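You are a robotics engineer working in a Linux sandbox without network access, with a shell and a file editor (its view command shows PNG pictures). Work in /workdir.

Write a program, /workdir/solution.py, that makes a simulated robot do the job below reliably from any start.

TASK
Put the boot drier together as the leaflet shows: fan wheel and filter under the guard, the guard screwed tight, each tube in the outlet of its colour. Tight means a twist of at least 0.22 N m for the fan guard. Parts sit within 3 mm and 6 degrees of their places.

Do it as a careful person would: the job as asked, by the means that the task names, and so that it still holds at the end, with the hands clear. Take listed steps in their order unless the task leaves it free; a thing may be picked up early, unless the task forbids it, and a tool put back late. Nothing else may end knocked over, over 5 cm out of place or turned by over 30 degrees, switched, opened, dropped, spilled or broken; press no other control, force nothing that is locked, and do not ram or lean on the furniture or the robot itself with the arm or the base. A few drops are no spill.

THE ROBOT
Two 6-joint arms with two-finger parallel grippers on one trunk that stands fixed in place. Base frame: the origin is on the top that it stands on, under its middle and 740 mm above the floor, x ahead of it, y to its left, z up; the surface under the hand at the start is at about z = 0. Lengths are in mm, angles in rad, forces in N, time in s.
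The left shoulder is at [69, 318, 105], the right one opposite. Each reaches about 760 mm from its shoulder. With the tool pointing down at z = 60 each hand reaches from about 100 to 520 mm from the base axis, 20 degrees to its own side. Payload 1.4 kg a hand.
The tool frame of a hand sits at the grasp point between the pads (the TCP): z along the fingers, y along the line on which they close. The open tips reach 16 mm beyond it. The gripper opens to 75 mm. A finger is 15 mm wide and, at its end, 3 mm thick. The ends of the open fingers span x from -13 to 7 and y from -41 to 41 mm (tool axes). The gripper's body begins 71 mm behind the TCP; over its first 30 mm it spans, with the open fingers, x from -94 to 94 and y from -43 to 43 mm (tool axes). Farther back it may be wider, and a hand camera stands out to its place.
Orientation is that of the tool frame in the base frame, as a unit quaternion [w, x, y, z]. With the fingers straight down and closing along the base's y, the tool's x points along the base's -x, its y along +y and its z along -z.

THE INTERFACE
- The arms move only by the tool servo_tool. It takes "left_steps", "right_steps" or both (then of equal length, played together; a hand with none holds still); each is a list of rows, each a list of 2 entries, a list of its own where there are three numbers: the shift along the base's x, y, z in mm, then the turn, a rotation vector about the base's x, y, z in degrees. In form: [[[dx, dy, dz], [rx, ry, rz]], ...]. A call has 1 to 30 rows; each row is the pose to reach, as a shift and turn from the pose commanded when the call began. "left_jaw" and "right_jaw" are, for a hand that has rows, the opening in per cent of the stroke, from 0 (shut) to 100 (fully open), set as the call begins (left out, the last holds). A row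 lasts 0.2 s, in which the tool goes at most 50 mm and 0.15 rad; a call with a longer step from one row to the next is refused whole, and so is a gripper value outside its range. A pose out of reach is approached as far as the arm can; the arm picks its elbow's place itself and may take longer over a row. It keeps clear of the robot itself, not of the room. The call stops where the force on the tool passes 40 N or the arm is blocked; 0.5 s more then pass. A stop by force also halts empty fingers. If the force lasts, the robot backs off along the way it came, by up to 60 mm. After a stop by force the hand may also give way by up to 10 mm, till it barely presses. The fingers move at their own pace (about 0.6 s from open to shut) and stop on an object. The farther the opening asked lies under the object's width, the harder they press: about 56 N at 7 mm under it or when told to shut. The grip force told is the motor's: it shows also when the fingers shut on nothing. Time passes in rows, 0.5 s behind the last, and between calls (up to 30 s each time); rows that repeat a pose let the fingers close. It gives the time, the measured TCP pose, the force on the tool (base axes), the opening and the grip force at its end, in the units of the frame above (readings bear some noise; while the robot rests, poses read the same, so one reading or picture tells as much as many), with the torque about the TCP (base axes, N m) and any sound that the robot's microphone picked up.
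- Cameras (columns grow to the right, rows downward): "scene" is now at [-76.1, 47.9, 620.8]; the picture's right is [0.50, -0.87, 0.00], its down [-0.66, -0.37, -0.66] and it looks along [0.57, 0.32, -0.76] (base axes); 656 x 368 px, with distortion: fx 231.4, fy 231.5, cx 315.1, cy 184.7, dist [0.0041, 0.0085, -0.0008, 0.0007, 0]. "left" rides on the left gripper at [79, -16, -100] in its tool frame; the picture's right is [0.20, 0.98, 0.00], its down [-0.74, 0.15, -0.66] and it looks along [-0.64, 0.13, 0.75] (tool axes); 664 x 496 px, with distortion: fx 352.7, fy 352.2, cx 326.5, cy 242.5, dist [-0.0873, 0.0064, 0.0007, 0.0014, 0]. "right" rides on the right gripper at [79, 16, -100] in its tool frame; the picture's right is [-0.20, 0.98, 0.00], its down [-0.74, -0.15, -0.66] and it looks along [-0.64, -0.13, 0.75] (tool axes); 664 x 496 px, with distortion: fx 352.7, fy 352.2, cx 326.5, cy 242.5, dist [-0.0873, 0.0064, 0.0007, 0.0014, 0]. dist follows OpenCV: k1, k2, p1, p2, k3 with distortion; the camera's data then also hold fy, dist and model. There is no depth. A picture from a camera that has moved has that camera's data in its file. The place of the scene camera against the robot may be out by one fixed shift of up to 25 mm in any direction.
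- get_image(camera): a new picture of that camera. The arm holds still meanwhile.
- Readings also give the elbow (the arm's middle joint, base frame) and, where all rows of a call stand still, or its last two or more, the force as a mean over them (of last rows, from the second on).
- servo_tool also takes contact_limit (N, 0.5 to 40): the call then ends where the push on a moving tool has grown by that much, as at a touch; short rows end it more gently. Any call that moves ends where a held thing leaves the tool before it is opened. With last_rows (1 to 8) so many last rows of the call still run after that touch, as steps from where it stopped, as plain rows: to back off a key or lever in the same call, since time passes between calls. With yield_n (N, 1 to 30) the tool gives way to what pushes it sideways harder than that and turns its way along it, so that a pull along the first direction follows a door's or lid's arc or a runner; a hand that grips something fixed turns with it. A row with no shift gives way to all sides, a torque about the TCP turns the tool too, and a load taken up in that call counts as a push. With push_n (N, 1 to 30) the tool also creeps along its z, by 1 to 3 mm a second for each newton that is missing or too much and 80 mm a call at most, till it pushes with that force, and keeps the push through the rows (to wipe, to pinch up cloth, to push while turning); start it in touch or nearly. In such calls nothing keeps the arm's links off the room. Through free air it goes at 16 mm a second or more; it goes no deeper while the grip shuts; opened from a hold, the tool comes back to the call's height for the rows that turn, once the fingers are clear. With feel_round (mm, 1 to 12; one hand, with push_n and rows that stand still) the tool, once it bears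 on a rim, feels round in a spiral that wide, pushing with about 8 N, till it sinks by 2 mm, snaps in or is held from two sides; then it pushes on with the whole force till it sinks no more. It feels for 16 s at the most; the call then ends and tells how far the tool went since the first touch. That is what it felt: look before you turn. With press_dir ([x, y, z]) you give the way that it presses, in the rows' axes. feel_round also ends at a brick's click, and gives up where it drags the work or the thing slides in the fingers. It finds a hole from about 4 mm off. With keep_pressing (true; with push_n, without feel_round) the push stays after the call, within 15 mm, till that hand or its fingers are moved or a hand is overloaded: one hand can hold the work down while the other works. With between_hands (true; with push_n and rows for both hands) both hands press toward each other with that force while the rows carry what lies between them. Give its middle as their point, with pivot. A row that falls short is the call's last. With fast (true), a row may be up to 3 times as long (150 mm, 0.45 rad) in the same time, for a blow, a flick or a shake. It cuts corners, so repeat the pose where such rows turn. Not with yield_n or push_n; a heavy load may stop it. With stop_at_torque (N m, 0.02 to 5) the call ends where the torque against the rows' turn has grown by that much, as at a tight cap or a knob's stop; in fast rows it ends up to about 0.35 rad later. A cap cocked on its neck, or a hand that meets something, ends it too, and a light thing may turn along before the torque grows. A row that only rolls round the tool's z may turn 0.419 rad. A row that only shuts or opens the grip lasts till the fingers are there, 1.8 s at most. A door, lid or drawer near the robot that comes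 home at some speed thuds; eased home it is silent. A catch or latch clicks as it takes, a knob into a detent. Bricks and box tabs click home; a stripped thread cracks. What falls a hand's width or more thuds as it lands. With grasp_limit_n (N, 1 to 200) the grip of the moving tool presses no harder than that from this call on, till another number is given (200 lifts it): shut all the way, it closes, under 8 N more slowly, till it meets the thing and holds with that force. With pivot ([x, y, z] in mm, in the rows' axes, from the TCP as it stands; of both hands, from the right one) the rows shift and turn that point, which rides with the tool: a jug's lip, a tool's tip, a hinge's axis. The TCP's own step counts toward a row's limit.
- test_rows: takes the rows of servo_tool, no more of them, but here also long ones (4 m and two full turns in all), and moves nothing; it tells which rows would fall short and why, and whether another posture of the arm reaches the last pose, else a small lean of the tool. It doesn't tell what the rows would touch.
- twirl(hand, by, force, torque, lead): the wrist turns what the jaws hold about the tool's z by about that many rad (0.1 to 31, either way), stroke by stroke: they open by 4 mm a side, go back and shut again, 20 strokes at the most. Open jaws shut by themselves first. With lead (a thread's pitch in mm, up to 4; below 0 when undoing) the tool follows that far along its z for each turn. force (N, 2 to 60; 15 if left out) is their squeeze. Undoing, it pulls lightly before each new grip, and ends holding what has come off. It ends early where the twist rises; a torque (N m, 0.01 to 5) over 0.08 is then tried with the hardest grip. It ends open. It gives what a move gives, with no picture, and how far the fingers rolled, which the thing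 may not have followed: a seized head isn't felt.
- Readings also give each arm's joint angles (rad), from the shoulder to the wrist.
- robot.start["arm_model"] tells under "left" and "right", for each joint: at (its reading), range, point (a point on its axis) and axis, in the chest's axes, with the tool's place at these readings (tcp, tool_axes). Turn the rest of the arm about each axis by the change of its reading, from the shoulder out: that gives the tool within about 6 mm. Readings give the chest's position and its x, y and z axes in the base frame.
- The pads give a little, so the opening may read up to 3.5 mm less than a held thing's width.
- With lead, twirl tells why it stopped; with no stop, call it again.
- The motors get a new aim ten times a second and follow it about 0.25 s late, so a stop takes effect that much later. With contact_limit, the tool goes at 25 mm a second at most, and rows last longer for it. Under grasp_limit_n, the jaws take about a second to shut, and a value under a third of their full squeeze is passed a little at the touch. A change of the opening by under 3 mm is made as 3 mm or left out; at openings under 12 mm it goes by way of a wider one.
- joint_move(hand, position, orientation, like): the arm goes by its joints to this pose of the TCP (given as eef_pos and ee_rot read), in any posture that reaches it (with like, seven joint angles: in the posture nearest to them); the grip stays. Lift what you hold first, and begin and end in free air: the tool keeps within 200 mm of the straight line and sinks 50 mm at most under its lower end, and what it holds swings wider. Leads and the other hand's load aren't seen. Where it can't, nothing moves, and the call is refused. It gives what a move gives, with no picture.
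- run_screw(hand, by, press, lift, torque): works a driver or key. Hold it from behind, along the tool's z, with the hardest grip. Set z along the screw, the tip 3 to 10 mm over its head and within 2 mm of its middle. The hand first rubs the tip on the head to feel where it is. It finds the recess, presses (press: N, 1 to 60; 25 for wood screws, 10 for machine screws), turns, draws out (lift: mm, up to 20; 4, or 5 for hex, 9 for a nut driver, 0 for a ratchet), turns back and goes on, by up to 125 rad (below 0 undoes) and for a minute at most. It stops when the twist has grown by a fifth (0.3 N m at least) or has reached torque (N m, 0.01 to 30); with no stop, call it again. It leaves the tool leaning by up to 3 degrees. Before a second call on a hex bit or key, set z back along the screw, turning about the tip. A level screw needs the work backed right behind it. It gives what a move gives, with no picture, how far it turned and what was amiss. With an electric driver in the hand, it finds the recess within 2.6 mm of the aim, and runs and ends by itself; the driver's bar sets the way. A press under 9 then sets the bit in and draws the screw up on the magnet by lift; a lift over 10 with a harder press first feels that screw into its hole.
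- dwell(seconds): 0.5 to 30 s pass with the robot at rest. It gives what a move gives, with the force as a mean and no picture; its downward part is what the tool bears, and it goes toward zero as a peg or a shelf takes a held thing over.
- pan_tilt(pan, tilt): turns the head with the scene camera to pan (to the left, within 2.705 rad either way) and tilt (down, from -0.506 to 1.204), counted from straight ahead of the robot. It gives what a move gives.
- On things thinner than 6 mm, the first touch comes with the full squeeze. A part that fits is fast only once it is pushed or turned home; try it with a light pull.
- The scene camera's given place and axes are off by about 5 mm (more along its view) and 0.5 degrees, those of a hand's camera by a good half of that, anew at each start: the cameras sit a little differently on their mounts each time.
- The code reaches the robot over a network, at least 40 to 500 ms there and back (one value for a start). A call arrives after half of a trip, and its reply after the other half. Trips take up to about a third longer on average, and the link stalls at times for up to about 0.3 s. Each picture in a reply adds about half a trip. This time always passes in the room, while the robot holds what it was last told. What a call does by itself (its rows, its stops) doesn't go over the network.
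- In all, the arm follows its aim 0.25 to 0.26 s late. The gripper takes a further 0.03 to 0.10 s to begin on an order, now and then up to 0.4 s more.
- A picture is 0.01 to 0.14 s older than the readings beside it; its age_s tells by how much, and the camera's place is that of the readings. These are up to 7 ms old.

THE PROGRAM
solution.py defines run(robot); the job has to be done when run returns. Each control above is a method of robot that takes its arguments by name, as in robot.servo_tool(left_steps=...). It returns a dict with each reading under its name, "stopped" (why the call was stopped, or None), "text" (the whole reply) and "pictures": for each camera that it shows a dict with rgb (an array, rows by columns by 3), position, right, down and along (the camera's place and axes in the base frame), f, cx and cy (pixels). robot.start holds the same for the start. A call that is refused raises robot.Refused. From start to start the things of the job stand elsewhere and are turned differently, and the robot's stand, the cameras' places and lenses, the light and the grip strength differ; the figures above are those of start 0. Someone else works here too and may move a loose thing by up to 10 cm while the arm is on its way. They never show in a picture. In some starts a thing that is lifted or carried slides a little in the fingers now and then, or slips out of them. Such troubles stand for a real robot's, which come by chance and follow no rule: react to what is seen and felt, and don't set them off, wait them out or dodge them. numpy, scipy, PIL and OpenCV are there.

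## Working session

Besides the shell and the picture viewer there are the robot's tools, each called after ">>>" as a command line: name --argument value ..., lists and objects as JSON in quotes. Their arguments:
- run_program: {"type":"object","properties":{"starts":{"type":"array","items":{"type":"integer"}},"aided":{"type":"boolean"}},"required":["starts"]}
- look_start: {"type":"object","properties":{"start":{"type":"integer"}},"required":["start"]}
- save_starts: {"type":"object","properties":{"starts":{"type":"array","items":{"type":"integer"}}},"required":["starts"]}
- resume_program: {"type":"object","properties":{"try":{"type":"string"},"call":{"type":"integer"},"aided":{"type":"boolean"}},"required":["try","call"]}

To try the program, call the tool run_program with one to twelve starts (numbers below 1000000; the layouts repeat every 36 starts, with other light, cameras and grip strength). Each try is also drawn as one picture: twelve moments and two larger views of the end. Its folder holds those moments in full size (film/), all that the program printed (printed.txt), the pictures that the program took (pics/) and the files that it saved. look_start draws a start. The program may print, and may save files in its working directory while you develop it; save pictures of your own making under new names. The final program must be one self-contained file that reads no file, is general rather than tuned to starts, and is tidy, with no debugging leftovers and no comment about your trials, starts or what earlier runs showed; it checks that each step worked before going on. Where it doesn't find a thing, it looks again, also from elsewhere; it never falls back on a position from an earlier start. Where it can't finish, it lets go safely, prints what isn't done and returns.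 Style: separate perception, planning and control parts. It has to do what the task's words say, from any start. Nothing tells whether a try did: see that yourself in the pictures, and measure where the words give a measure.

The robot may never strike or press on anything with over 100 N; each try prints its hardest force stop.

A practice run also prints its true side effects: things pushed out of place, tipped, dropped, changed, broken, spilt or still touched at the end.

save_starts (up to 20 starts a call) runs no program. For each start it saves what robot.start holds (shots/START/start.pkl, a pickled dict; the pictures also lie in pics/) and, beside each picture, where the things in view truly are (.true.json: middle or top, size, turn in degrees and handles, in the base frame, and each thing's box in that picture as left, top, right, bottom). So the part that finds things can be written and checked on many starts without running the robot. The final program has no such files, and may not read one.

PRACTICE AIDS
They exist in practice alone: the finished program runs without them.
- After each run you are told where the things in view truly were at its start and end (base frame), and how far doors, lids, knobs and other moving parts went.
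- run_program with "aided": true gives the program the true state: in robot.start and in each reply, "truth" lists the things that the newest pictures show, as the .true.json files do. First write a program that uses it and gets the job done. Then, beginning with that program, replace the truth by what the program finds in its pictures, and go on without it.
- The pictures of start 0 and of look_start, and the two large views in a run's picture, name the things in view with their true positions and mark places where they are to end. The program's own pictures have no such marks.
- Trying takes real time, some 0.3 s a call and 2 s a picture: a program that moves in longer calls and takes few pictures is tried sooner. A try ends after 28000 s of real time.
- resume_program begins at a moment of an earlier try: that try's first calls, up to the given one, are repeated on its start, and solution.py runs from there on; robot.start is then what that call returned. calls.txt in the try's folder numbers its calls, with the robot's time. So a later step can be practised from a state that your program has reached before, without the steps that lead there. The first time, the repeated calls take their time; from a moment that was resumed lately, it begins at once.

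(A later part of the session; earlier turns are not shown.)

>>> run_program --starts '[1032,1033,1034,1035,1036,1037,1038,1039,1040,1041,1042,1043]' --aided false

```text
start 1032: the program ran to its end; ended at 829 s after 445 calls; force stops 0; side effects: none; picture: runs/037_start1032/film.png
truly, at the start (base frame, mm): fan wheel middle [388.0, 403.0, 10.0], turned -162.0 degrees; air filter middle [348.0, 301.0, 6.0], turned -138.0 degrees; charcoal pot middle [480.0, 459.0, 15.0], turned -112.0 degrees; charcoal pot middle [263.0, 106.0, 15.0], turned -119.0 degrees; glove nozzle middle [128.0, 181.0, 42.0], turned -147.0 degrees; boot tube middle [769.0, 383.0, 60.0], turned -150.0 degrees; boot nozzle middle [172.0, 114.0, 37.0], turned -147.0 degrees; boot tube middle [708.0, 349.0, 60.0], turned -150.0 degrees; boot nozzle middle [113.0, 76.0, 37.0], turned -147.0 degrees; glove tube middle [668.0, 418.0, 45.0], turned -150.0 degrees; glove nozzle middle [70.0, 143.0, 42.0], turned -147.0 degrees; fan guard middle [242.0, 286.0, 10.0], turned -134.0 degrees; blower base middle [431.0, 233.0, 35.0], turned -135.0 degrees; leaflet middle [495.0, -10.0, 133.0], turned -146.0 degrees; nozzle holder middle [121.0, 129.0, 11.0], turned -147.0 degrees; tube board middle [719.0, 401.0, 11.0], turned -150.0 degrees
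truly, at the end (base frame, mm): air filter middle [432.0, 233.0, 72.0], turned -133.0 degrees; charcoal pot middle [484.0, 333.0, 60.0], turned -121.0 degrees; charcoal pot middle [332.0, 181.0, 60.0], turned -93.0 degrees; glove tube middle [351.0, 116.0, 80.0], turned 163.0 degrees; glove nozzle middle [351.0, 117.0, 135.0], turned -46.0 degrees; boot tube middle [395.0, 160.0, 95.0], turned -171.0 degrees; boot nozzle middle [396.0, 161.0, 160.0], turned -115.0 degrees; boot tube middle [505.0, 270.0, 95.0], turned -126.0 degrees; boot nozzle middle [505.0, 270.0, 160.0], turned -35.0 degrees; glove tube middle [549.0, 314.0, 80.0], turned -147.0 degrees; glove nozzle middle [549.0, 314.0, 135.0], turned 23.0 degrees; fan guard middle [432.0, 233.0, 71.0], turned -172.0 degrees; leaflet middle [495.0, -10.0, 133.0], turned -146.0 degrees; blower base middle [432.0, 233.0, 35.0], turned -135.0 degrees; nozzle holder middle [121.0, 129.0, 11.0], turned -147.0 degrees

start 1033: the program ran to its end; ended at 840 s after 457 calls; force stops 0; side effects: none; picture: runs/037_start1033/film.png
truly, at the start (base frame, mm): fan wheel middle [222.0, -203.0, 10.0], turned -66.0 degrees; air filter middle [321.0, -293.0, 6.0], turned -34.0 degrees; charcoal pot middle [267.0, -38.0, 15.0], turned -38.0 degrees; charcoal pot middle [483.0, -425.0, 15.0], turned -66.0 degrees; glove tube middle [156.0, 70.0, 45.0], turned -35.0 degrees; glove nozzle middle [648.0, -388.0, 42.0], turned -47.0 degrees; boot tube middle [201.0, 136.0, 60.0], turned -35.0 degrees; boot nozzle middle [706.0, -334.0, 37.0], turned -47.0 degrees; boot tube middle [259.0, 96.0, 60.0], turned -35.0 degrees; boot nozzle middle [754.0, -386.0, 37.0], turned -47.0 degrees; glove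 tube middle [213.0, 30.0, 45.0], turned -35.0 degrees; glove nozzle middle [695.0, -440.0, 42.0], turned -47.0 degrees; fan guard middle [365.0, -362.0, 10.0], turned -47.0 degrees; blower base middle [403.0, -205.0, 35.0], turned -45.0 degrees; tube board middle [207.0, 83.0, 11.0], turned -35.0 degrees; leaflet middle [600.0, 69.0, 133.0], turned -42.0 degrees
truly, at the end (base frame, mm): air filter middle [404.0, -205.0, 72.0], turned -18.0 degrees; charcoal pot middle [303.0, -152.0, 60.0], turned -53.0 degrees; charcoal pot middle [456.0, -305.0, 60.0], turned -42.0 degrees; glove tube middle [521.0, -285.0, 80.0], turned -107.0 degrees; glove nozzle middle [323.0, -87.0, 135.0], turned -5.0 degrees; boot tube middle [476.0, -241.0, 95.0], turned -105.0 degrees; boot nozzle middle [367.0, -132.0, 160.0], turned -45.0 degrees; boot tube middle [367.0, -132.0, 95.0], turned -75.0 degrees; boot nozzle middle [477.0, -241.0, 160.0], turned -35.0 degrees; glove tube middle [323.0, -88.0, 80.0], turned -68.0 degrees; glove nozzle middle [521.0, -285.0, 135.0], turned -25.0 degrees; fan guard middle [403.0, -205.0, 71.0], turned -33.0 degrees; tube board middle [207.0, 83.0, 11.0], turned -35.0 degrees; leaflet middle [600.0, 69.0, 133.0], turned -42.0 degrees; blower base middle [403.0, -205.0, 35.0], turned -45.0 degrees

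start 1034: the program ran to its end; ended at 851 s after 438 calls; force stops 0; side effects: none; picture: runs/037_start1034/film.png
truly, at the start (base frame, mm): fan wheel middle [377.0, 423.0, 10.0], turned -144.0 degrees; air filter middle [352.0, 334.0, 6.0], turned -142.0 degrees; charcoal pot middle [483.0, 442.0, 15.0], turned -101.0 degrees; charcoal pot middle [187.0, 238.0, 15.0], turned -171.0 degrees; glove tube middle [674.0, 470.0, 45.0], turned -125.0 degrees; glove nozzle middle [309.0, 33.0, 42.0], turned -143.0 degrees; boot tube middle [740.0, 424.0, 60.0], turned -125.0 degrees; boot nozzle middle [357.0, -31.0, 37.0], turned -143.0 degrees; boot tube middle [700.0, 367.0, 60.0], turned -125.0 degrees; boot nozzle middle [300.0, -73.0, 37.0], turned -143.0 degrees; glove tube middle [634.0, 412.0, 45.0], turned -125.0 degrees; glove nozzle middle [253.0, -9.0, 42.0], turned -143.0 degrees; fan guard middle [283.0, 272.0, 10.0], turned -137.0 degrees; nozzle holder middle [305.0, -20.0, 11.0], turned -143.0 degrees
truly, at the end (base frame, mm): air filter middle [432.0, 233.0, 72.0], turned -166.0 degrees; charcoal pot middle [484.0, 333.0, 60.0], turned -111.0 degrees; charcoal pot middle [331.0, 180.0, 60.0], turned 150.0 degrees; glove tube middle [351.0, 116.0, 80.0], turned -171.0 degrees; glove nozzle middle [351.0, 116.0, 135.0], turned -125.0 degrees; boot tube middle [396.0, 160.0, 95.0], turned -153.0 degrees; boot nozzle middle [504.0, 270.0, 160.0], turned -95.0 degrees; boot tube middle [504.0, 269.0, 95.0], turned -115.0 degrees; boot nozzle middle [396.0, 161.0, 160.0], turned -106.0 degrees; glove tube middle [549.0, 314.0, 80.0], turned -125.0 degrees; glove nozzle middle [549.0, 314.0, 135.0], turned -75.0 degrees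; fan guard middle [432.0, 233.0, 71.0], turned -153.0 degrees; nozzle holder middle [304.0, -20.0, 11.0], turned -144.0 degrees; blower base middle [432.0, 233.0, 35.0], turned -135.0 degrees; leaflet middle [641.0, 93.0, 133.0], turned -135.0 degrees

start 1035: the program ran to its end; ended at 735 s after 444 calls; force stops 0; side effects: none; picture: runs/037_start1035/film.png
truly, at the start (base frame, mm): fan wheel middle [244.0, -264.0, 10.0], turned -75.0 degrees; air filter middle [335.0, -298.0, 6.0], turned -24.0 degrees; charcoal pot middle [184.0, -207.0, 15.0], turned -11.0 degrees; charcoal pot middle [554.0, -358.0, 15.0], turned -60.0 degrees; glove tube middle [77.0, -90.0, 45.0], turned -40.0 degrees; glove nozzle middle [650.0, -380.0, 42.0], turned -80.0 degrees; boot tube middle [129.0, -28.0, 60.0], turned -40.0 degrees; boot nozzle middle [729.0, -366.0, 37.0], turned -80.0 degrees; boot tube middle [182.0, -73.0, 60.0], turned -40.0 degrees; boot nozzle middle [741.0, -435.0, 37.0], turned -80.0 degrees; glove tube middle [131.0, -135.0, 45.0], turned -40.0 degrees; glove nozzle middle [662.0, -449.0, 42.0], turned -80.0 degrees; fan guard middle [369.0, -395.0, 10.0], turned -61.0 degrees; leaflet middle [563.0, 36.0, 133.0], turned -42.0 degrees
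truly, at the end (base frame, mm): air filter middle [403.0, -204.0, 72.0], turned -1.0 degrees; charcoal pot middle [456.0, -305.0, 60.0], turned -13.0 degrees; charcoal pot middle [303.0, -152.0, 60.0], turned -21.0 degrees; glove tube middle [322.0, -88.0, 80.0], turned -73.0 degrees; glove nozzle middle [322.0, -88.0, 135.0], turned -25.0 degrees; boot tube middle [368.0, -132.0, 95.0], turned -84.0 degrees; boot nozzle middle [368.0, -131.0, 160.0], turned -44.0 degrees; boot tube middle [476.0, -241.0, 95.0], turned -95.0 degrees; boot nozzle middle [476.0, -241.0, 160.0], turned -65.0 degrees; glove tube middle [521.0, -286.0, 80.0], turned -174.0 degrees; glove nozzle middle [521.0, -285.0, 135.0], turned -64.0 degrees; fan guard middle [403.0, -205.0, 71.0], turned -42.0 degrees; leaflet middle [563.0, 36.0, 133.0], turned -42.0 degrees; blower base middle [403.0, -205.0, 35.0], turned -45.0 degrees; tube board middle [130.0, -82.0, 11.0], turned -40.0 degrees

start 1036: the program ran to its end; ended at 725 s after 449 calls; force stops 0; side effects: none; picture: runs/037_start1036/film.png
truly, at the start (base frame, mm): fan wheel middle [436.0, 417.0, 10.0], turned -166.0 degrees; air filter middle [322.0, 353.0, 6.0], turned -136.0 degrees; charcoal pot middle [403.0, 482.0, 15.0], turned -134.0 degrees; charcoal pot middle [204.0, 225.0, 15.0], turned -153.0 degrees; glove tube middle [691.0, 453.0, 45.0], turned -172.0 degrees; glove nozzle middle [203.0, 42.0, 42.0], turned -108.0 degrees; boot tube middle [701.0, 373.0, 60.0], turned -172.0 degrees; boot nozzle middle [279.0, 17.0, 37.0], turned -108.0 degrees; boot tube middle [632.0, 364.0, 60.0], turned -172.0 degrees; boot nozzle middle [257.0, -49.0, 37.0], turned -108.0 degrees; glove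 tube middle [621.0, 443.0, 45.0], turned -172.0 degrees; glove nozzle middle [181.0, -25.0, 42.0], turned -108.0 degrees; fan guard middle [262.0, 290.0, 10.0], turned -151.0 degrees; nozzle holder middle [230.0, -4.0, 11.0], turned -108.0 degrees
truly, at the end (base frame, mm): air filter middle [432.0, 233.0, 72.0], turned -161.0 degrees; charcoal pot middle [484.0, 333.0, 60.0], turned -160.0 degrees; charcoal pot middle [332.0, 180.0, 60.0], turned -167.0 degrees; glove tube middle [351.0, 116.0, 80.0], turned 151.0 degrees; glove nozzle middle [351.0, 116.0, 135.0], turned -75.0 degrees; boot tube middle [395.0, 161.0, 95.0], turned 170.0 degrees; boot nozzle middle [504.0, 270.0, 160.0], turned -55.0 degrees; boot tube middle [504.0, 270.0, 95.0], turned 174.0 degrees; boot nozzle middle [396.0, 161.0, 160.0], turned -75.0 degrees; glove tube middle [549.0, 314.0, 80.0], turned 174.0 degrees; glove nozzle middle [549.0, 314.0, 135.0], turned -36.0 degrees; fan guard middle [432.0, 234.0, 71.0], turned -163.0 degrees; blower base middle [432.0, 234.0, 35.0], turned -135.0 degrees; nozzle holder middle [230.0, -3.0, 11.0], turned -108.0 degrees

start 1037: the program ran to its end; ended at 775 s after 468 calls; force stops 0; side effects: none; picture: runs/037_start1037/film.png
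truly, at the start (base frame, mm): fan wheel middle [420.0, 376.0, 10.0], turned -116.0 degrees; air filter middle [354.0, 334.0, 6.0], turned -142.0 degrees; charcoal pot middle [435.0, 485.0, 15.0], turned -156.0 degrees; charcoal pot middle [233.0, 210.0, 15.0], turned -163.0 degrees; glove tube middle [678.0, 416.0, 45.0], turned -133.0 degrees; glove nozzle middle [151.0, 155.0, 42.0], turned -170.0 degrees; boot tube middle [736.0, 361.0, 60.0], turned -133.0 degrees; boot nozzle middle [165.0, 76.0, 37.0], turned -170.0 degrees; boot tube middle [688.0, 310.0, 60.0], turned -133.0 degrees; boot nozzle middle [96.0, 64.0, 37.0], turned -170.0 degrees; glove tube middle [630.0, 365.0, 45.0], turned -133.0 degrees; glove nozzle middle [82.0, 143.0, 42.0], turned -170.0 degrees; fan guard middle [289.0, 260.0, 10.0], turned -144.0 degrees; blower base middle [431.0, 233.0, 35.0], turned -135.0 degrees; leaflet middle [529.0, -24.0, 133.0], turned -126.0 degrees; tube board middle [683.0, 363.0, 11.0], turned -133.0 degrees
truly, at the end (base frame, mm): air filter middle [432.0, 233.0, 72.0], turned -155.0 degrees; charcoal pot middle [485.0, 333.0, 60.0], turned -176.0 degrees; charcoal pot middle [331.0, 181.0, 60.0], turned -163.0 degrees; glove tube middle [350.0, 116.0, 80.0], turned -156.0 degrees; glove nozzle middle [549.0, 314.0, 135.0], turned -35.0 degrees; boot tube middle [395.0, 161.0, 95.0], turned -142.0 degrees; boot nozzle middle [506.0, 269.0, 160.0], turned -143.0 degrees; boot tube middle [505.0, 269.0, 95.0], turned -169.0 degrees; boot nozzle middle [395.0, 161.0, 160.0], turned -115.0 degrees; glove tube middle [549.0, 314.0, 80.0], turned -135.0 degrees; glove nozzle middle [351.0, 116.0, 135.0], turned -154.0 degrees; fan guard middle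 [431.0, 233.0, 71.0], turned -134.0 degrees; leaflet middle [529.0, -24.0, 133.0], turned -126.0 degrees; blower base middle [431.0, 233.0, 35.0], turned -135.0 degrees; nozzle holder middle [124.0, 109.0, 11.0], turned -170.0 degrees

start 1038: the program ran to its end; ended at 695 s after 438 calls; force stops 0; side effects: none; picture: runs/037_start1038/film.png
truly, at the start (base frame, mm): fan wheel middle [212.0, -110.0, 10.0], turned -71.0 degrees; air filter middle [291.0, -225.0, 6.0], turned -45.0 degrees; charcoal pot middle [199.0, -203.0, 15.0], turned -17.0 degrees; charcoal pot middle [273.0, -336.0, 15.0], turned -53.0 degrees; glove tube middle [117.0, 131.0, 45.0], turned -77.0 degrees; glove nozzle middle [556.0, -381.0, 42.0], turned -74.0 degrees; boot tube middle [194.0, 150.0, 60.0], turned -77.0 degrees; boot nozzle middle [633.0, -359.0, 37.0], turned -74.0 degrees; boot tube middle [211.0, 82.0, 60.0], turned -77.0 degrees; boot nozzle middle [652.0, -427.0, 37.0], turned -74.0 degrees; glove tube middle [133.0, 63.0, 45.0], turned -77.0 degrees; glove nozzle middle [575.0, -448.0, 42.0], turned -74.0 degrees; fan guard middle [363.0, -296.0, 10.0], turned -18.0 degrees; tube board middle [164.0, 106.0, 11.0], turned -77.0 degrees; leaflet middle [642.0, -35.0, 133.0], turned -40.0 degrees; blower base middle [403.0, -134.0, 35.0], turned -45.0 degrees
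truly, at the end (base frame, mm): air filter middle [403.0, -134.0, 72.0], turned -39.0 degrees; charcoal pot middle [456.0, -234.0, 60.0], turned -6.0 degrees; charcoal pot middle [303.0, -81.0, 60.0], turned 0.0 degrees; glove tube middle [322.0, -16.0, 80.0], turned -117.0 degrees; glove nozzle middle [322.0, -16.0, 135.0], turned -25.0 degrees; boot tube middle [476.0, -170.0, 95.0], turned -132.0 degrees; boot nozzle middle [367.0, -62.0, 160.0], turned -25.0 degrees; boot tube middle [367.0, -61.0, 95.0], turned -111.0 degrees; boot nozzle middle [476.0, -170.0, 160.0], turned -45.0 degrees; glove tube middle [520.0, -215.0, 80.0], turned -145.0 degrees; glove nozzle middle [520.0, -215.0, 135.0], turned -44.0 degrees; fan guard middle [403.0, -134.0, 71.0], turned -7.0 degrees; tube board middle [163.0, 106.0, 11.0], turned -77.0 degrees; blower base middle [403.0, -134.0, 35.0], turned -45.0 degrees; leaflet middle [642.0, -35.0, 133.0], turned -40.0 degrees

start 1039: the program ran to its end; ended at 701 s after 434 calls; force stops 0; side effects: none; picture: runs/037_start1039/film.png
truly, at the start (base frame, mm): fan wheel middle [433.0, 402.0, 10.0], turned -168.0 degrees; air filter middle [335.0, 305.0, 6.0], turned -135.0 degrees; charcoal pot middle [388.0, 452.0, 15.0], turned -134.0 degrees; charcoal pot middle [193.0, 142.0, 15.0], turned -130.0 degrees; glove tube middle [588.0, 517.0, 45.0], turned -109.0 degrees; glove nozzle middle [260.0, 27.0, 42.0], turned -105.0 degrees; boot tube middle [664.0, 491.0, 60.0], turned -109.0 degrees; boot nozzle middle [337.0, 6.0, 37.0], turned -105.0 degrees; boot tube middle [641.0, 425.0, 60.0], turned -109.0 degrees; boot nozzle middle [319.0, -61.0, 37.0], turned -105.0 degrees; glove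 tube middle [566.0, 450.0, 45.0], turned -109.0 degrees; glove nozzle middle [242.0, -41.0, 42.0], turned -105.0 degrees; fan guard middle [266.0, 258.0, 10.0], turned -105.0 degrees; nozzle holder middle [289.0, -17.0, 11.0], turned -105.0 degrees
truly, at the end (base frame, mm): air filter middle [432.0, 234.0, 72.0], turned -155.0 degrees; charcoal pot middle [484.0, 333.0, 60.0], turned -149.0 degrees; charcoal pot middle [331.0, 181.0, 60.0], turned -108.0 degrees; glove tube middle [350.0, 117.0, 80.0], turned -171.0 degrees; glove nozzle middle [549.0, 314.0, 135.0], turned -45.0 degrees; boot tube middle [396.0, 161.0, 95.0], turned -161.0 degrees; boot nozzle middle [504.0, 270.0, 160.0], turned -55.0 degrees; boot tube middle [504.0, 270.0, 95.0], turned -126.0 degrees; boot nozzle middle [396.0, 160.0, 160.0], turned -73.0 degrees; glove tube middle [549.0, 314.0, 80.0], turned -114.0 degrees; glove nozzle middle [350.0, 117.0, 135.0], turned -75.0 degrees; fan guard middle [431.0, 234.0, 71.0], turned -112.0 degrees; nozzle holder middle [289.0, -17.0, 11.0], turned -105.0 degrees; blower base middle [431.0, 234.0, 35.0], turned -135.0 degrees; leaflet middle [672.0, 132.0, 133.0], turned -116.0 degrees

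start 1040: the program ran to its end; ended at 753 s after 439 calls; force stops 0; side effects: none; picture: runs/037_start1040/film.png
truly, at the start (base frame, mm): fan wheel middle [263.0, -198.0, 10.0], turned -66.0 degrees; air filter middle [313.0, -253.0, 6.0], turned -45.0 degrees; charcoal pot middle [177.0, -166.0, 15.0], turned -30.0 degrees; charcoal pot middle [283.0, -337.0, 15.0], turned -58.0 degrees; glove tube middle [166.0, 125.0, 45.0], turned -63.0 degrees; glove nozzle middle [549.0, -477.0, 42.0], turned -6.0 degrees; boot tube middle [238.0, 161.0, 60.0], turned -63.0 degrees; boot nozzle middle [556.0, -397.0, 37.0], turned -6.0 degrees; boot tube middle [269.0, 99.0, 60.0], turned -63.0 degrees; boot nozzle middle [626.0, -404.0, 37.0], turned -6.0 degrees; glove tube middle [198.0, 63.0, 45.0], turned -63.0 degrees; glove nozzle middle [618.0, -483.0, 42.0], turned -6.0 degrees; fan guard middle [381.0, -291.0, 10.0], turned -40.0 degrees; tube board middle [218.0, 112.0, 11.0], turned -63.0 degrees; leaflet middle [659.0, 24.0, 133.0], turned -61.0 degrees; blower base middle [403.0, -134.0, 35.0], turned -45.0 degrees
truly, at the end (base frame, mm): air filter middle [403.0, -134.0, 72.0], turned -36.0 degrees; charcoal pot middle [456.0, -234.0, 60.0], turned -59.0 degrees; charcoal pot middle [303.0, -81.0, 60.0], turned -6.0 degrees; glove tube middle [521.0, -215.0, 80.0], turned -127.0 degrees; glove nozzle middle [322.0, -17.0, 135.0], turned 56.0 degrees; boot tube middle [367.0, -61.0, 95.0], turned -93.0 degrees; boot nozzle middle [367.0, -61.0, 160.0], turned 45.0 degrees; boot tube middle [475.0, -171.0, 95.0], turned -117.0 degrees; boot nozzle middle [475.0, -171.0, 160.0], turned 15.0 degrees; glove tube middle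 [322.0, -17.0, 80.0], turned -80.0 degrees; glove nozzle middle [521.0, -214.0, 135.0], turned 25.0 degrees; fan guard middle [403.0, -134.0, 71.0], turned -27.0 degrees; tube board middle [217.0, 111.0, 11.0], turned -63.0 degrees; blower base middle [403.0, -134.0, 35.0], turned -45.0 degrees; leaflet middle [659.0, 24.0, 133.0], turned -61.0 degrees

start 1041: the program ran to its end; ended at 722 s after 440 calls; force stops 0; side effects: none; picture: runs/037_start1041/film.png
truly, at the start (base frame, mm): fan wheel middle [332.0, 403.0, 10.0], turned -142.0 degrees; air filter middle [344.0, 313.0, 6.0], turned -123.0 degrees; charcoal pot middle [370.0, 443.0, 15.0], turned -159.0 degrees; charcoal pot middle [192.0, 195.0, 15.0], turned -115.0 degrees; glove tube middle [522.0, 615.0, 45.0], turned -118.0 degrees; glove nozzle middle [230.0, 74.0, 42.0], turned -156.0 degrees; boot tube middle [592.0, 578.0, 60.0], turned -118.0 degrees; boot nozzle middle [263.0, 1.0, 37.0], turned -156.0 degrees; boot tube middle [560.0, 516.0, 60.0], turned -118.0 degrees; boot nozzle middle [199.0, -28.0, 37.0], turned -156.0 degrees; glove tube middle [489.0, 553.0, 45.0], turned -118.0 degrees; glove nozzle middle [166.0, 45.0, 42.0], turned -156.0 degrees; fan guard middle [270.0, 273.0, 10.0], turned -135.0 degrees; leaflet middle [540.0, -27.0, 133.0], turned -140.0 degrees; tube board middle [541.0, 565.0, 11.0], turned -118.0 degrees; nozzle holder middle [214.0, 23.0, 11.0], turned -156.0 degrees
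truly, at the end (base frame, mm): air filter middle [432.0, 233.0, 72.0], turned -134.0 degrees; charcoal pot middle [484.0, 333.0, 60.0], turned -179.0 degrees; charcoal pot middle [332.0, 181.0, 60.0], turned -101.0 degrees; glove tube middle [351.0, 116.0, 80.0], turned 177.0 degrees; glove nozzle middle [549.0, 315.0, 135.0], turned -105.0 degrees; boot tube middle [395.0, 161.0, 95.0], turned -171.0 degrees; boot nozzle middle [395.0, 161.0, 160.0], turned -125.0 degrees; boot tube middle [504.0, 270.0, 95.0], turned -145.0 degrees; boot nozzle middle [504.0, 270.0, 160.0], turned -95.0 degrees; glove tube middle [549.0, 315.0, 80.0], turned -168.0 degrees; glove nozzle middle [351.0, 116.0, 135.0], turned -115.0 degrees; fan guard middle [432.0, 233.0, 71.0], turned -157.0 degrees; leaflet middle [540.0, -27.0, 133.0], turned -140.0 degrees; blower base middle [432.0, 233.0, 35.0], turned -135.0 degrees; nozzle holder middle [214.0, 23.0, 11.0], turned -156.0 degrees

start 1042: the program ran to its end; ended at 764 s after 438 calls; force stops 0; side effects: none; picture: runs/037_start1042/film.png
truly, at the start (base frame, mm): fan wheel middle [484.0, -336.0, 10.0], turned 113.0 degrees; air filter middle [354.0, -259.0, 6.0], turned 142.0 degrees; charcoal pot middle [497.0, -424.0, 15.0], turned 121.0 degrees; charcoal pot middle [389.0, -168.0, 15.0], turned 155.0 degrees; glove tube middle [570.0, -618.0, 45.0], turned 149.0 degrees; glove nozzle middle [244.0, -49.0, 42.0], turned 100.0 degrees; boot tube middle [528.0, -686.0, 60.0], turned 149.0 degrees; boot nozzle middle [166.0, -63.0, 37.0], turned 100.0 degrees; boot tube middle [468.0, -650.0, 60.0], turned 149.0 degrees; boot nozzle middle [153.0, 6.0, 37.0], turned 100.0 degrees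; glove tube middle [510.0, -581.0, 45.0], turned 149.0 degrees; glove nozzle middle [232.0, 20.0, 42.0], turned 100.0 degrees; fan guard middle [459.0, -245.0, 10.0], turned 136.0 degrees; leaflet middle [105.0, -603.0, 133.0], turned 139.0 degrees; blower base middle [304.0, -361.0, 35.0], turned 135.0 degrees; tube board middle [519.0, -634.0, 11.0], turned 149.0 degrees
truly, at the end (base frame, mm): air filter middle [304.0, -361.0, 72.0], turned 122.0 degrees; charcoal pot middle [251.0, -261.0, 60.0], turned 150.0 degrees; charcoal pot middle [404.0, -413.0, 60.0], turned 118.0 degrees; glove tube middle [186.0, -280.0, 80.0], turned 146.0 degrees; glove nozzle middle [186.0, -280.0, 135.0], turned 55.0 degrees; boot tube middle [232.0, -324.0, 95.0], turned -126.0 degrees; boot nozzle middle [231.0, -324.0, 160.0], turned 25.0 degrees; boot tube middle [340.0, -433.0, 95.0], turned 163.0 degrees; boot nozzle middle [340.0, -433.0, 160.0], turned 3.0 degrees; glove nozzle middle [384.0, -478.0, 135.0], turned 15.0 degrees; fan guard middle [304.0, -361.0, 71.0], turned 98.0 degrees; blower base middle [304.0, -361.0, 35.0], turned 135.0 degrees; nozzle holder middle [199.0, -22.0, 11.0], turned 100.0 degrees; leaflet middle [105.0, -603.0, 133.0], turned 139.0 degrees

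start 1043: the program ran to its end; ended at 885 s after 454 calls; force stops 0; side effects: none; picture: runs/037_start1043/film.png
truly, at the start (base frame, mm): fan wheel middle [462.0, 420.0, 10.0], turned -136.0 degrees; air filter middle [318.0, 360.0, 6.0], turned -112.0 degrees; charcoal pot middle [592.0, 406.0, 15.0], turned -157.0 degrees; charcoal pot middle [243.0, 328.0, 15.0], turned -167.0 degrees; glove tube middle [613.0, 580.0, 45.0], turned -138.0 degrees; glove nozzle middle [219.0, 79.0, 42.0], turned -170.0 degrees; boot tube middle [667.0, 521.0, 60.0], turned -138.0 degrees; boot nozzle middle [233.0, 0.0, 37.0], turned -170.0 degrees; boot tube middle [615.0, 474.0, 60.0], turned -138.0 degrees; boot nozzle middle [164.0, -12.0, 37.0], turned -170.0 degrees; glove tube middle [561.0, 533.0, 45.0], turned -138.0 degrees; glove nozzle middle [150.0, 67.0, 42.0], turned -170.0 degrees; fan guard middle [274.0, 246.0, 10.0], turned -120.0 degrees; nozzle holder middle [192.0, 33.0, 11.0], turned -170.0 degrees; tube board middle [614.0, 527.0, 11.0], turned -138.0 degrees
truly, at the end (base frame, mm): air filter middle [432.0, 233.0, 72.0], turned -137.0 degrees; charcoal pot middle [332.0, 180.0, 60.0], turned -169.0 degrees; charcoal pot middle [484.0, 333.0, 60.0], turned 171.0 degrees; glove tube middle [351.0, 116.0, 80.0], turned 163.0 degrees; glove nozzle middle [351.0, 115.0, 135.0], turned -155.0 degrees; boot tube middle [396.0, 161.0, 95.0], turned 175.0 degrees; boot nozzle middle [504.0, 270.0, 160.0], turned -145.0 degrees; boot tube middle [504.0, 269.0, 95.0], turned -166.0 degrees; boot nozzle middle [396.0, 161.0, 160.0], turned -125.0 degrees; glove tube middle [549.0, 314.0, 80.0], turned -157.0 degrees;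 glove nozzle middle [549.0, 314.0, 135.0], turned -95.0 degrees; fan guard middle [432.0, 233.0, 71.0], turned -115.0 degrees; blower base middle [432.0, 233.0, 35.0], turned -135.0 degrees; nozzle holder middle [192.0, 34.0, 11.0], turned -170.0 degrees; leaflet middle [664.0, 140.0, 133.0], turned -137.0 degrees
```

```bash
cd /workdir; cp -r src src_037; cp solution.py solution_037.py; wc -c runs/037_*/printed.txt | tail -13; ls runs/037_start1037 runs/037_start1037/film; head -5 runs/037_start1037/calls.txt | cut -c1-200
```

```text
0 runs/037_start1032/printed.txt
0 runs/037_start1033/printed.txt
0 runs/037_start1034/printed.txt
0 runs/037_start1035/printed.txt
0 runs/037_start1036/printed.txt
0 runs/037_start1037/printed.txt
0 runs/037_start1038/printed.txt
0 runs/037_start1039/printed.txt
0 runs/037_start1040/printed.txt
0 runs/037_start1041/printed.txt
0 runs/037_start1042/printed.txt
0 runs/037_start1043/printed.txt
0 total
runs/037_start1037:
calls.txt
film
film.png
pics
printed.txt
solution.py

runs/037_start1037/film:
00_0s.png
01_26s.png
02_50s.png
03_85s.png
04_126s.png
05_184s.png
06_232s.png
07_329s.png
08_454s.png
09_597s.png
10_667s.png
11_775s.png
1 3.0 s servo_tool
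2 5.5 s servo_tool
3 6.8 s dwell
4 6.9 s get_image
5 12.3 s servo_tool
```

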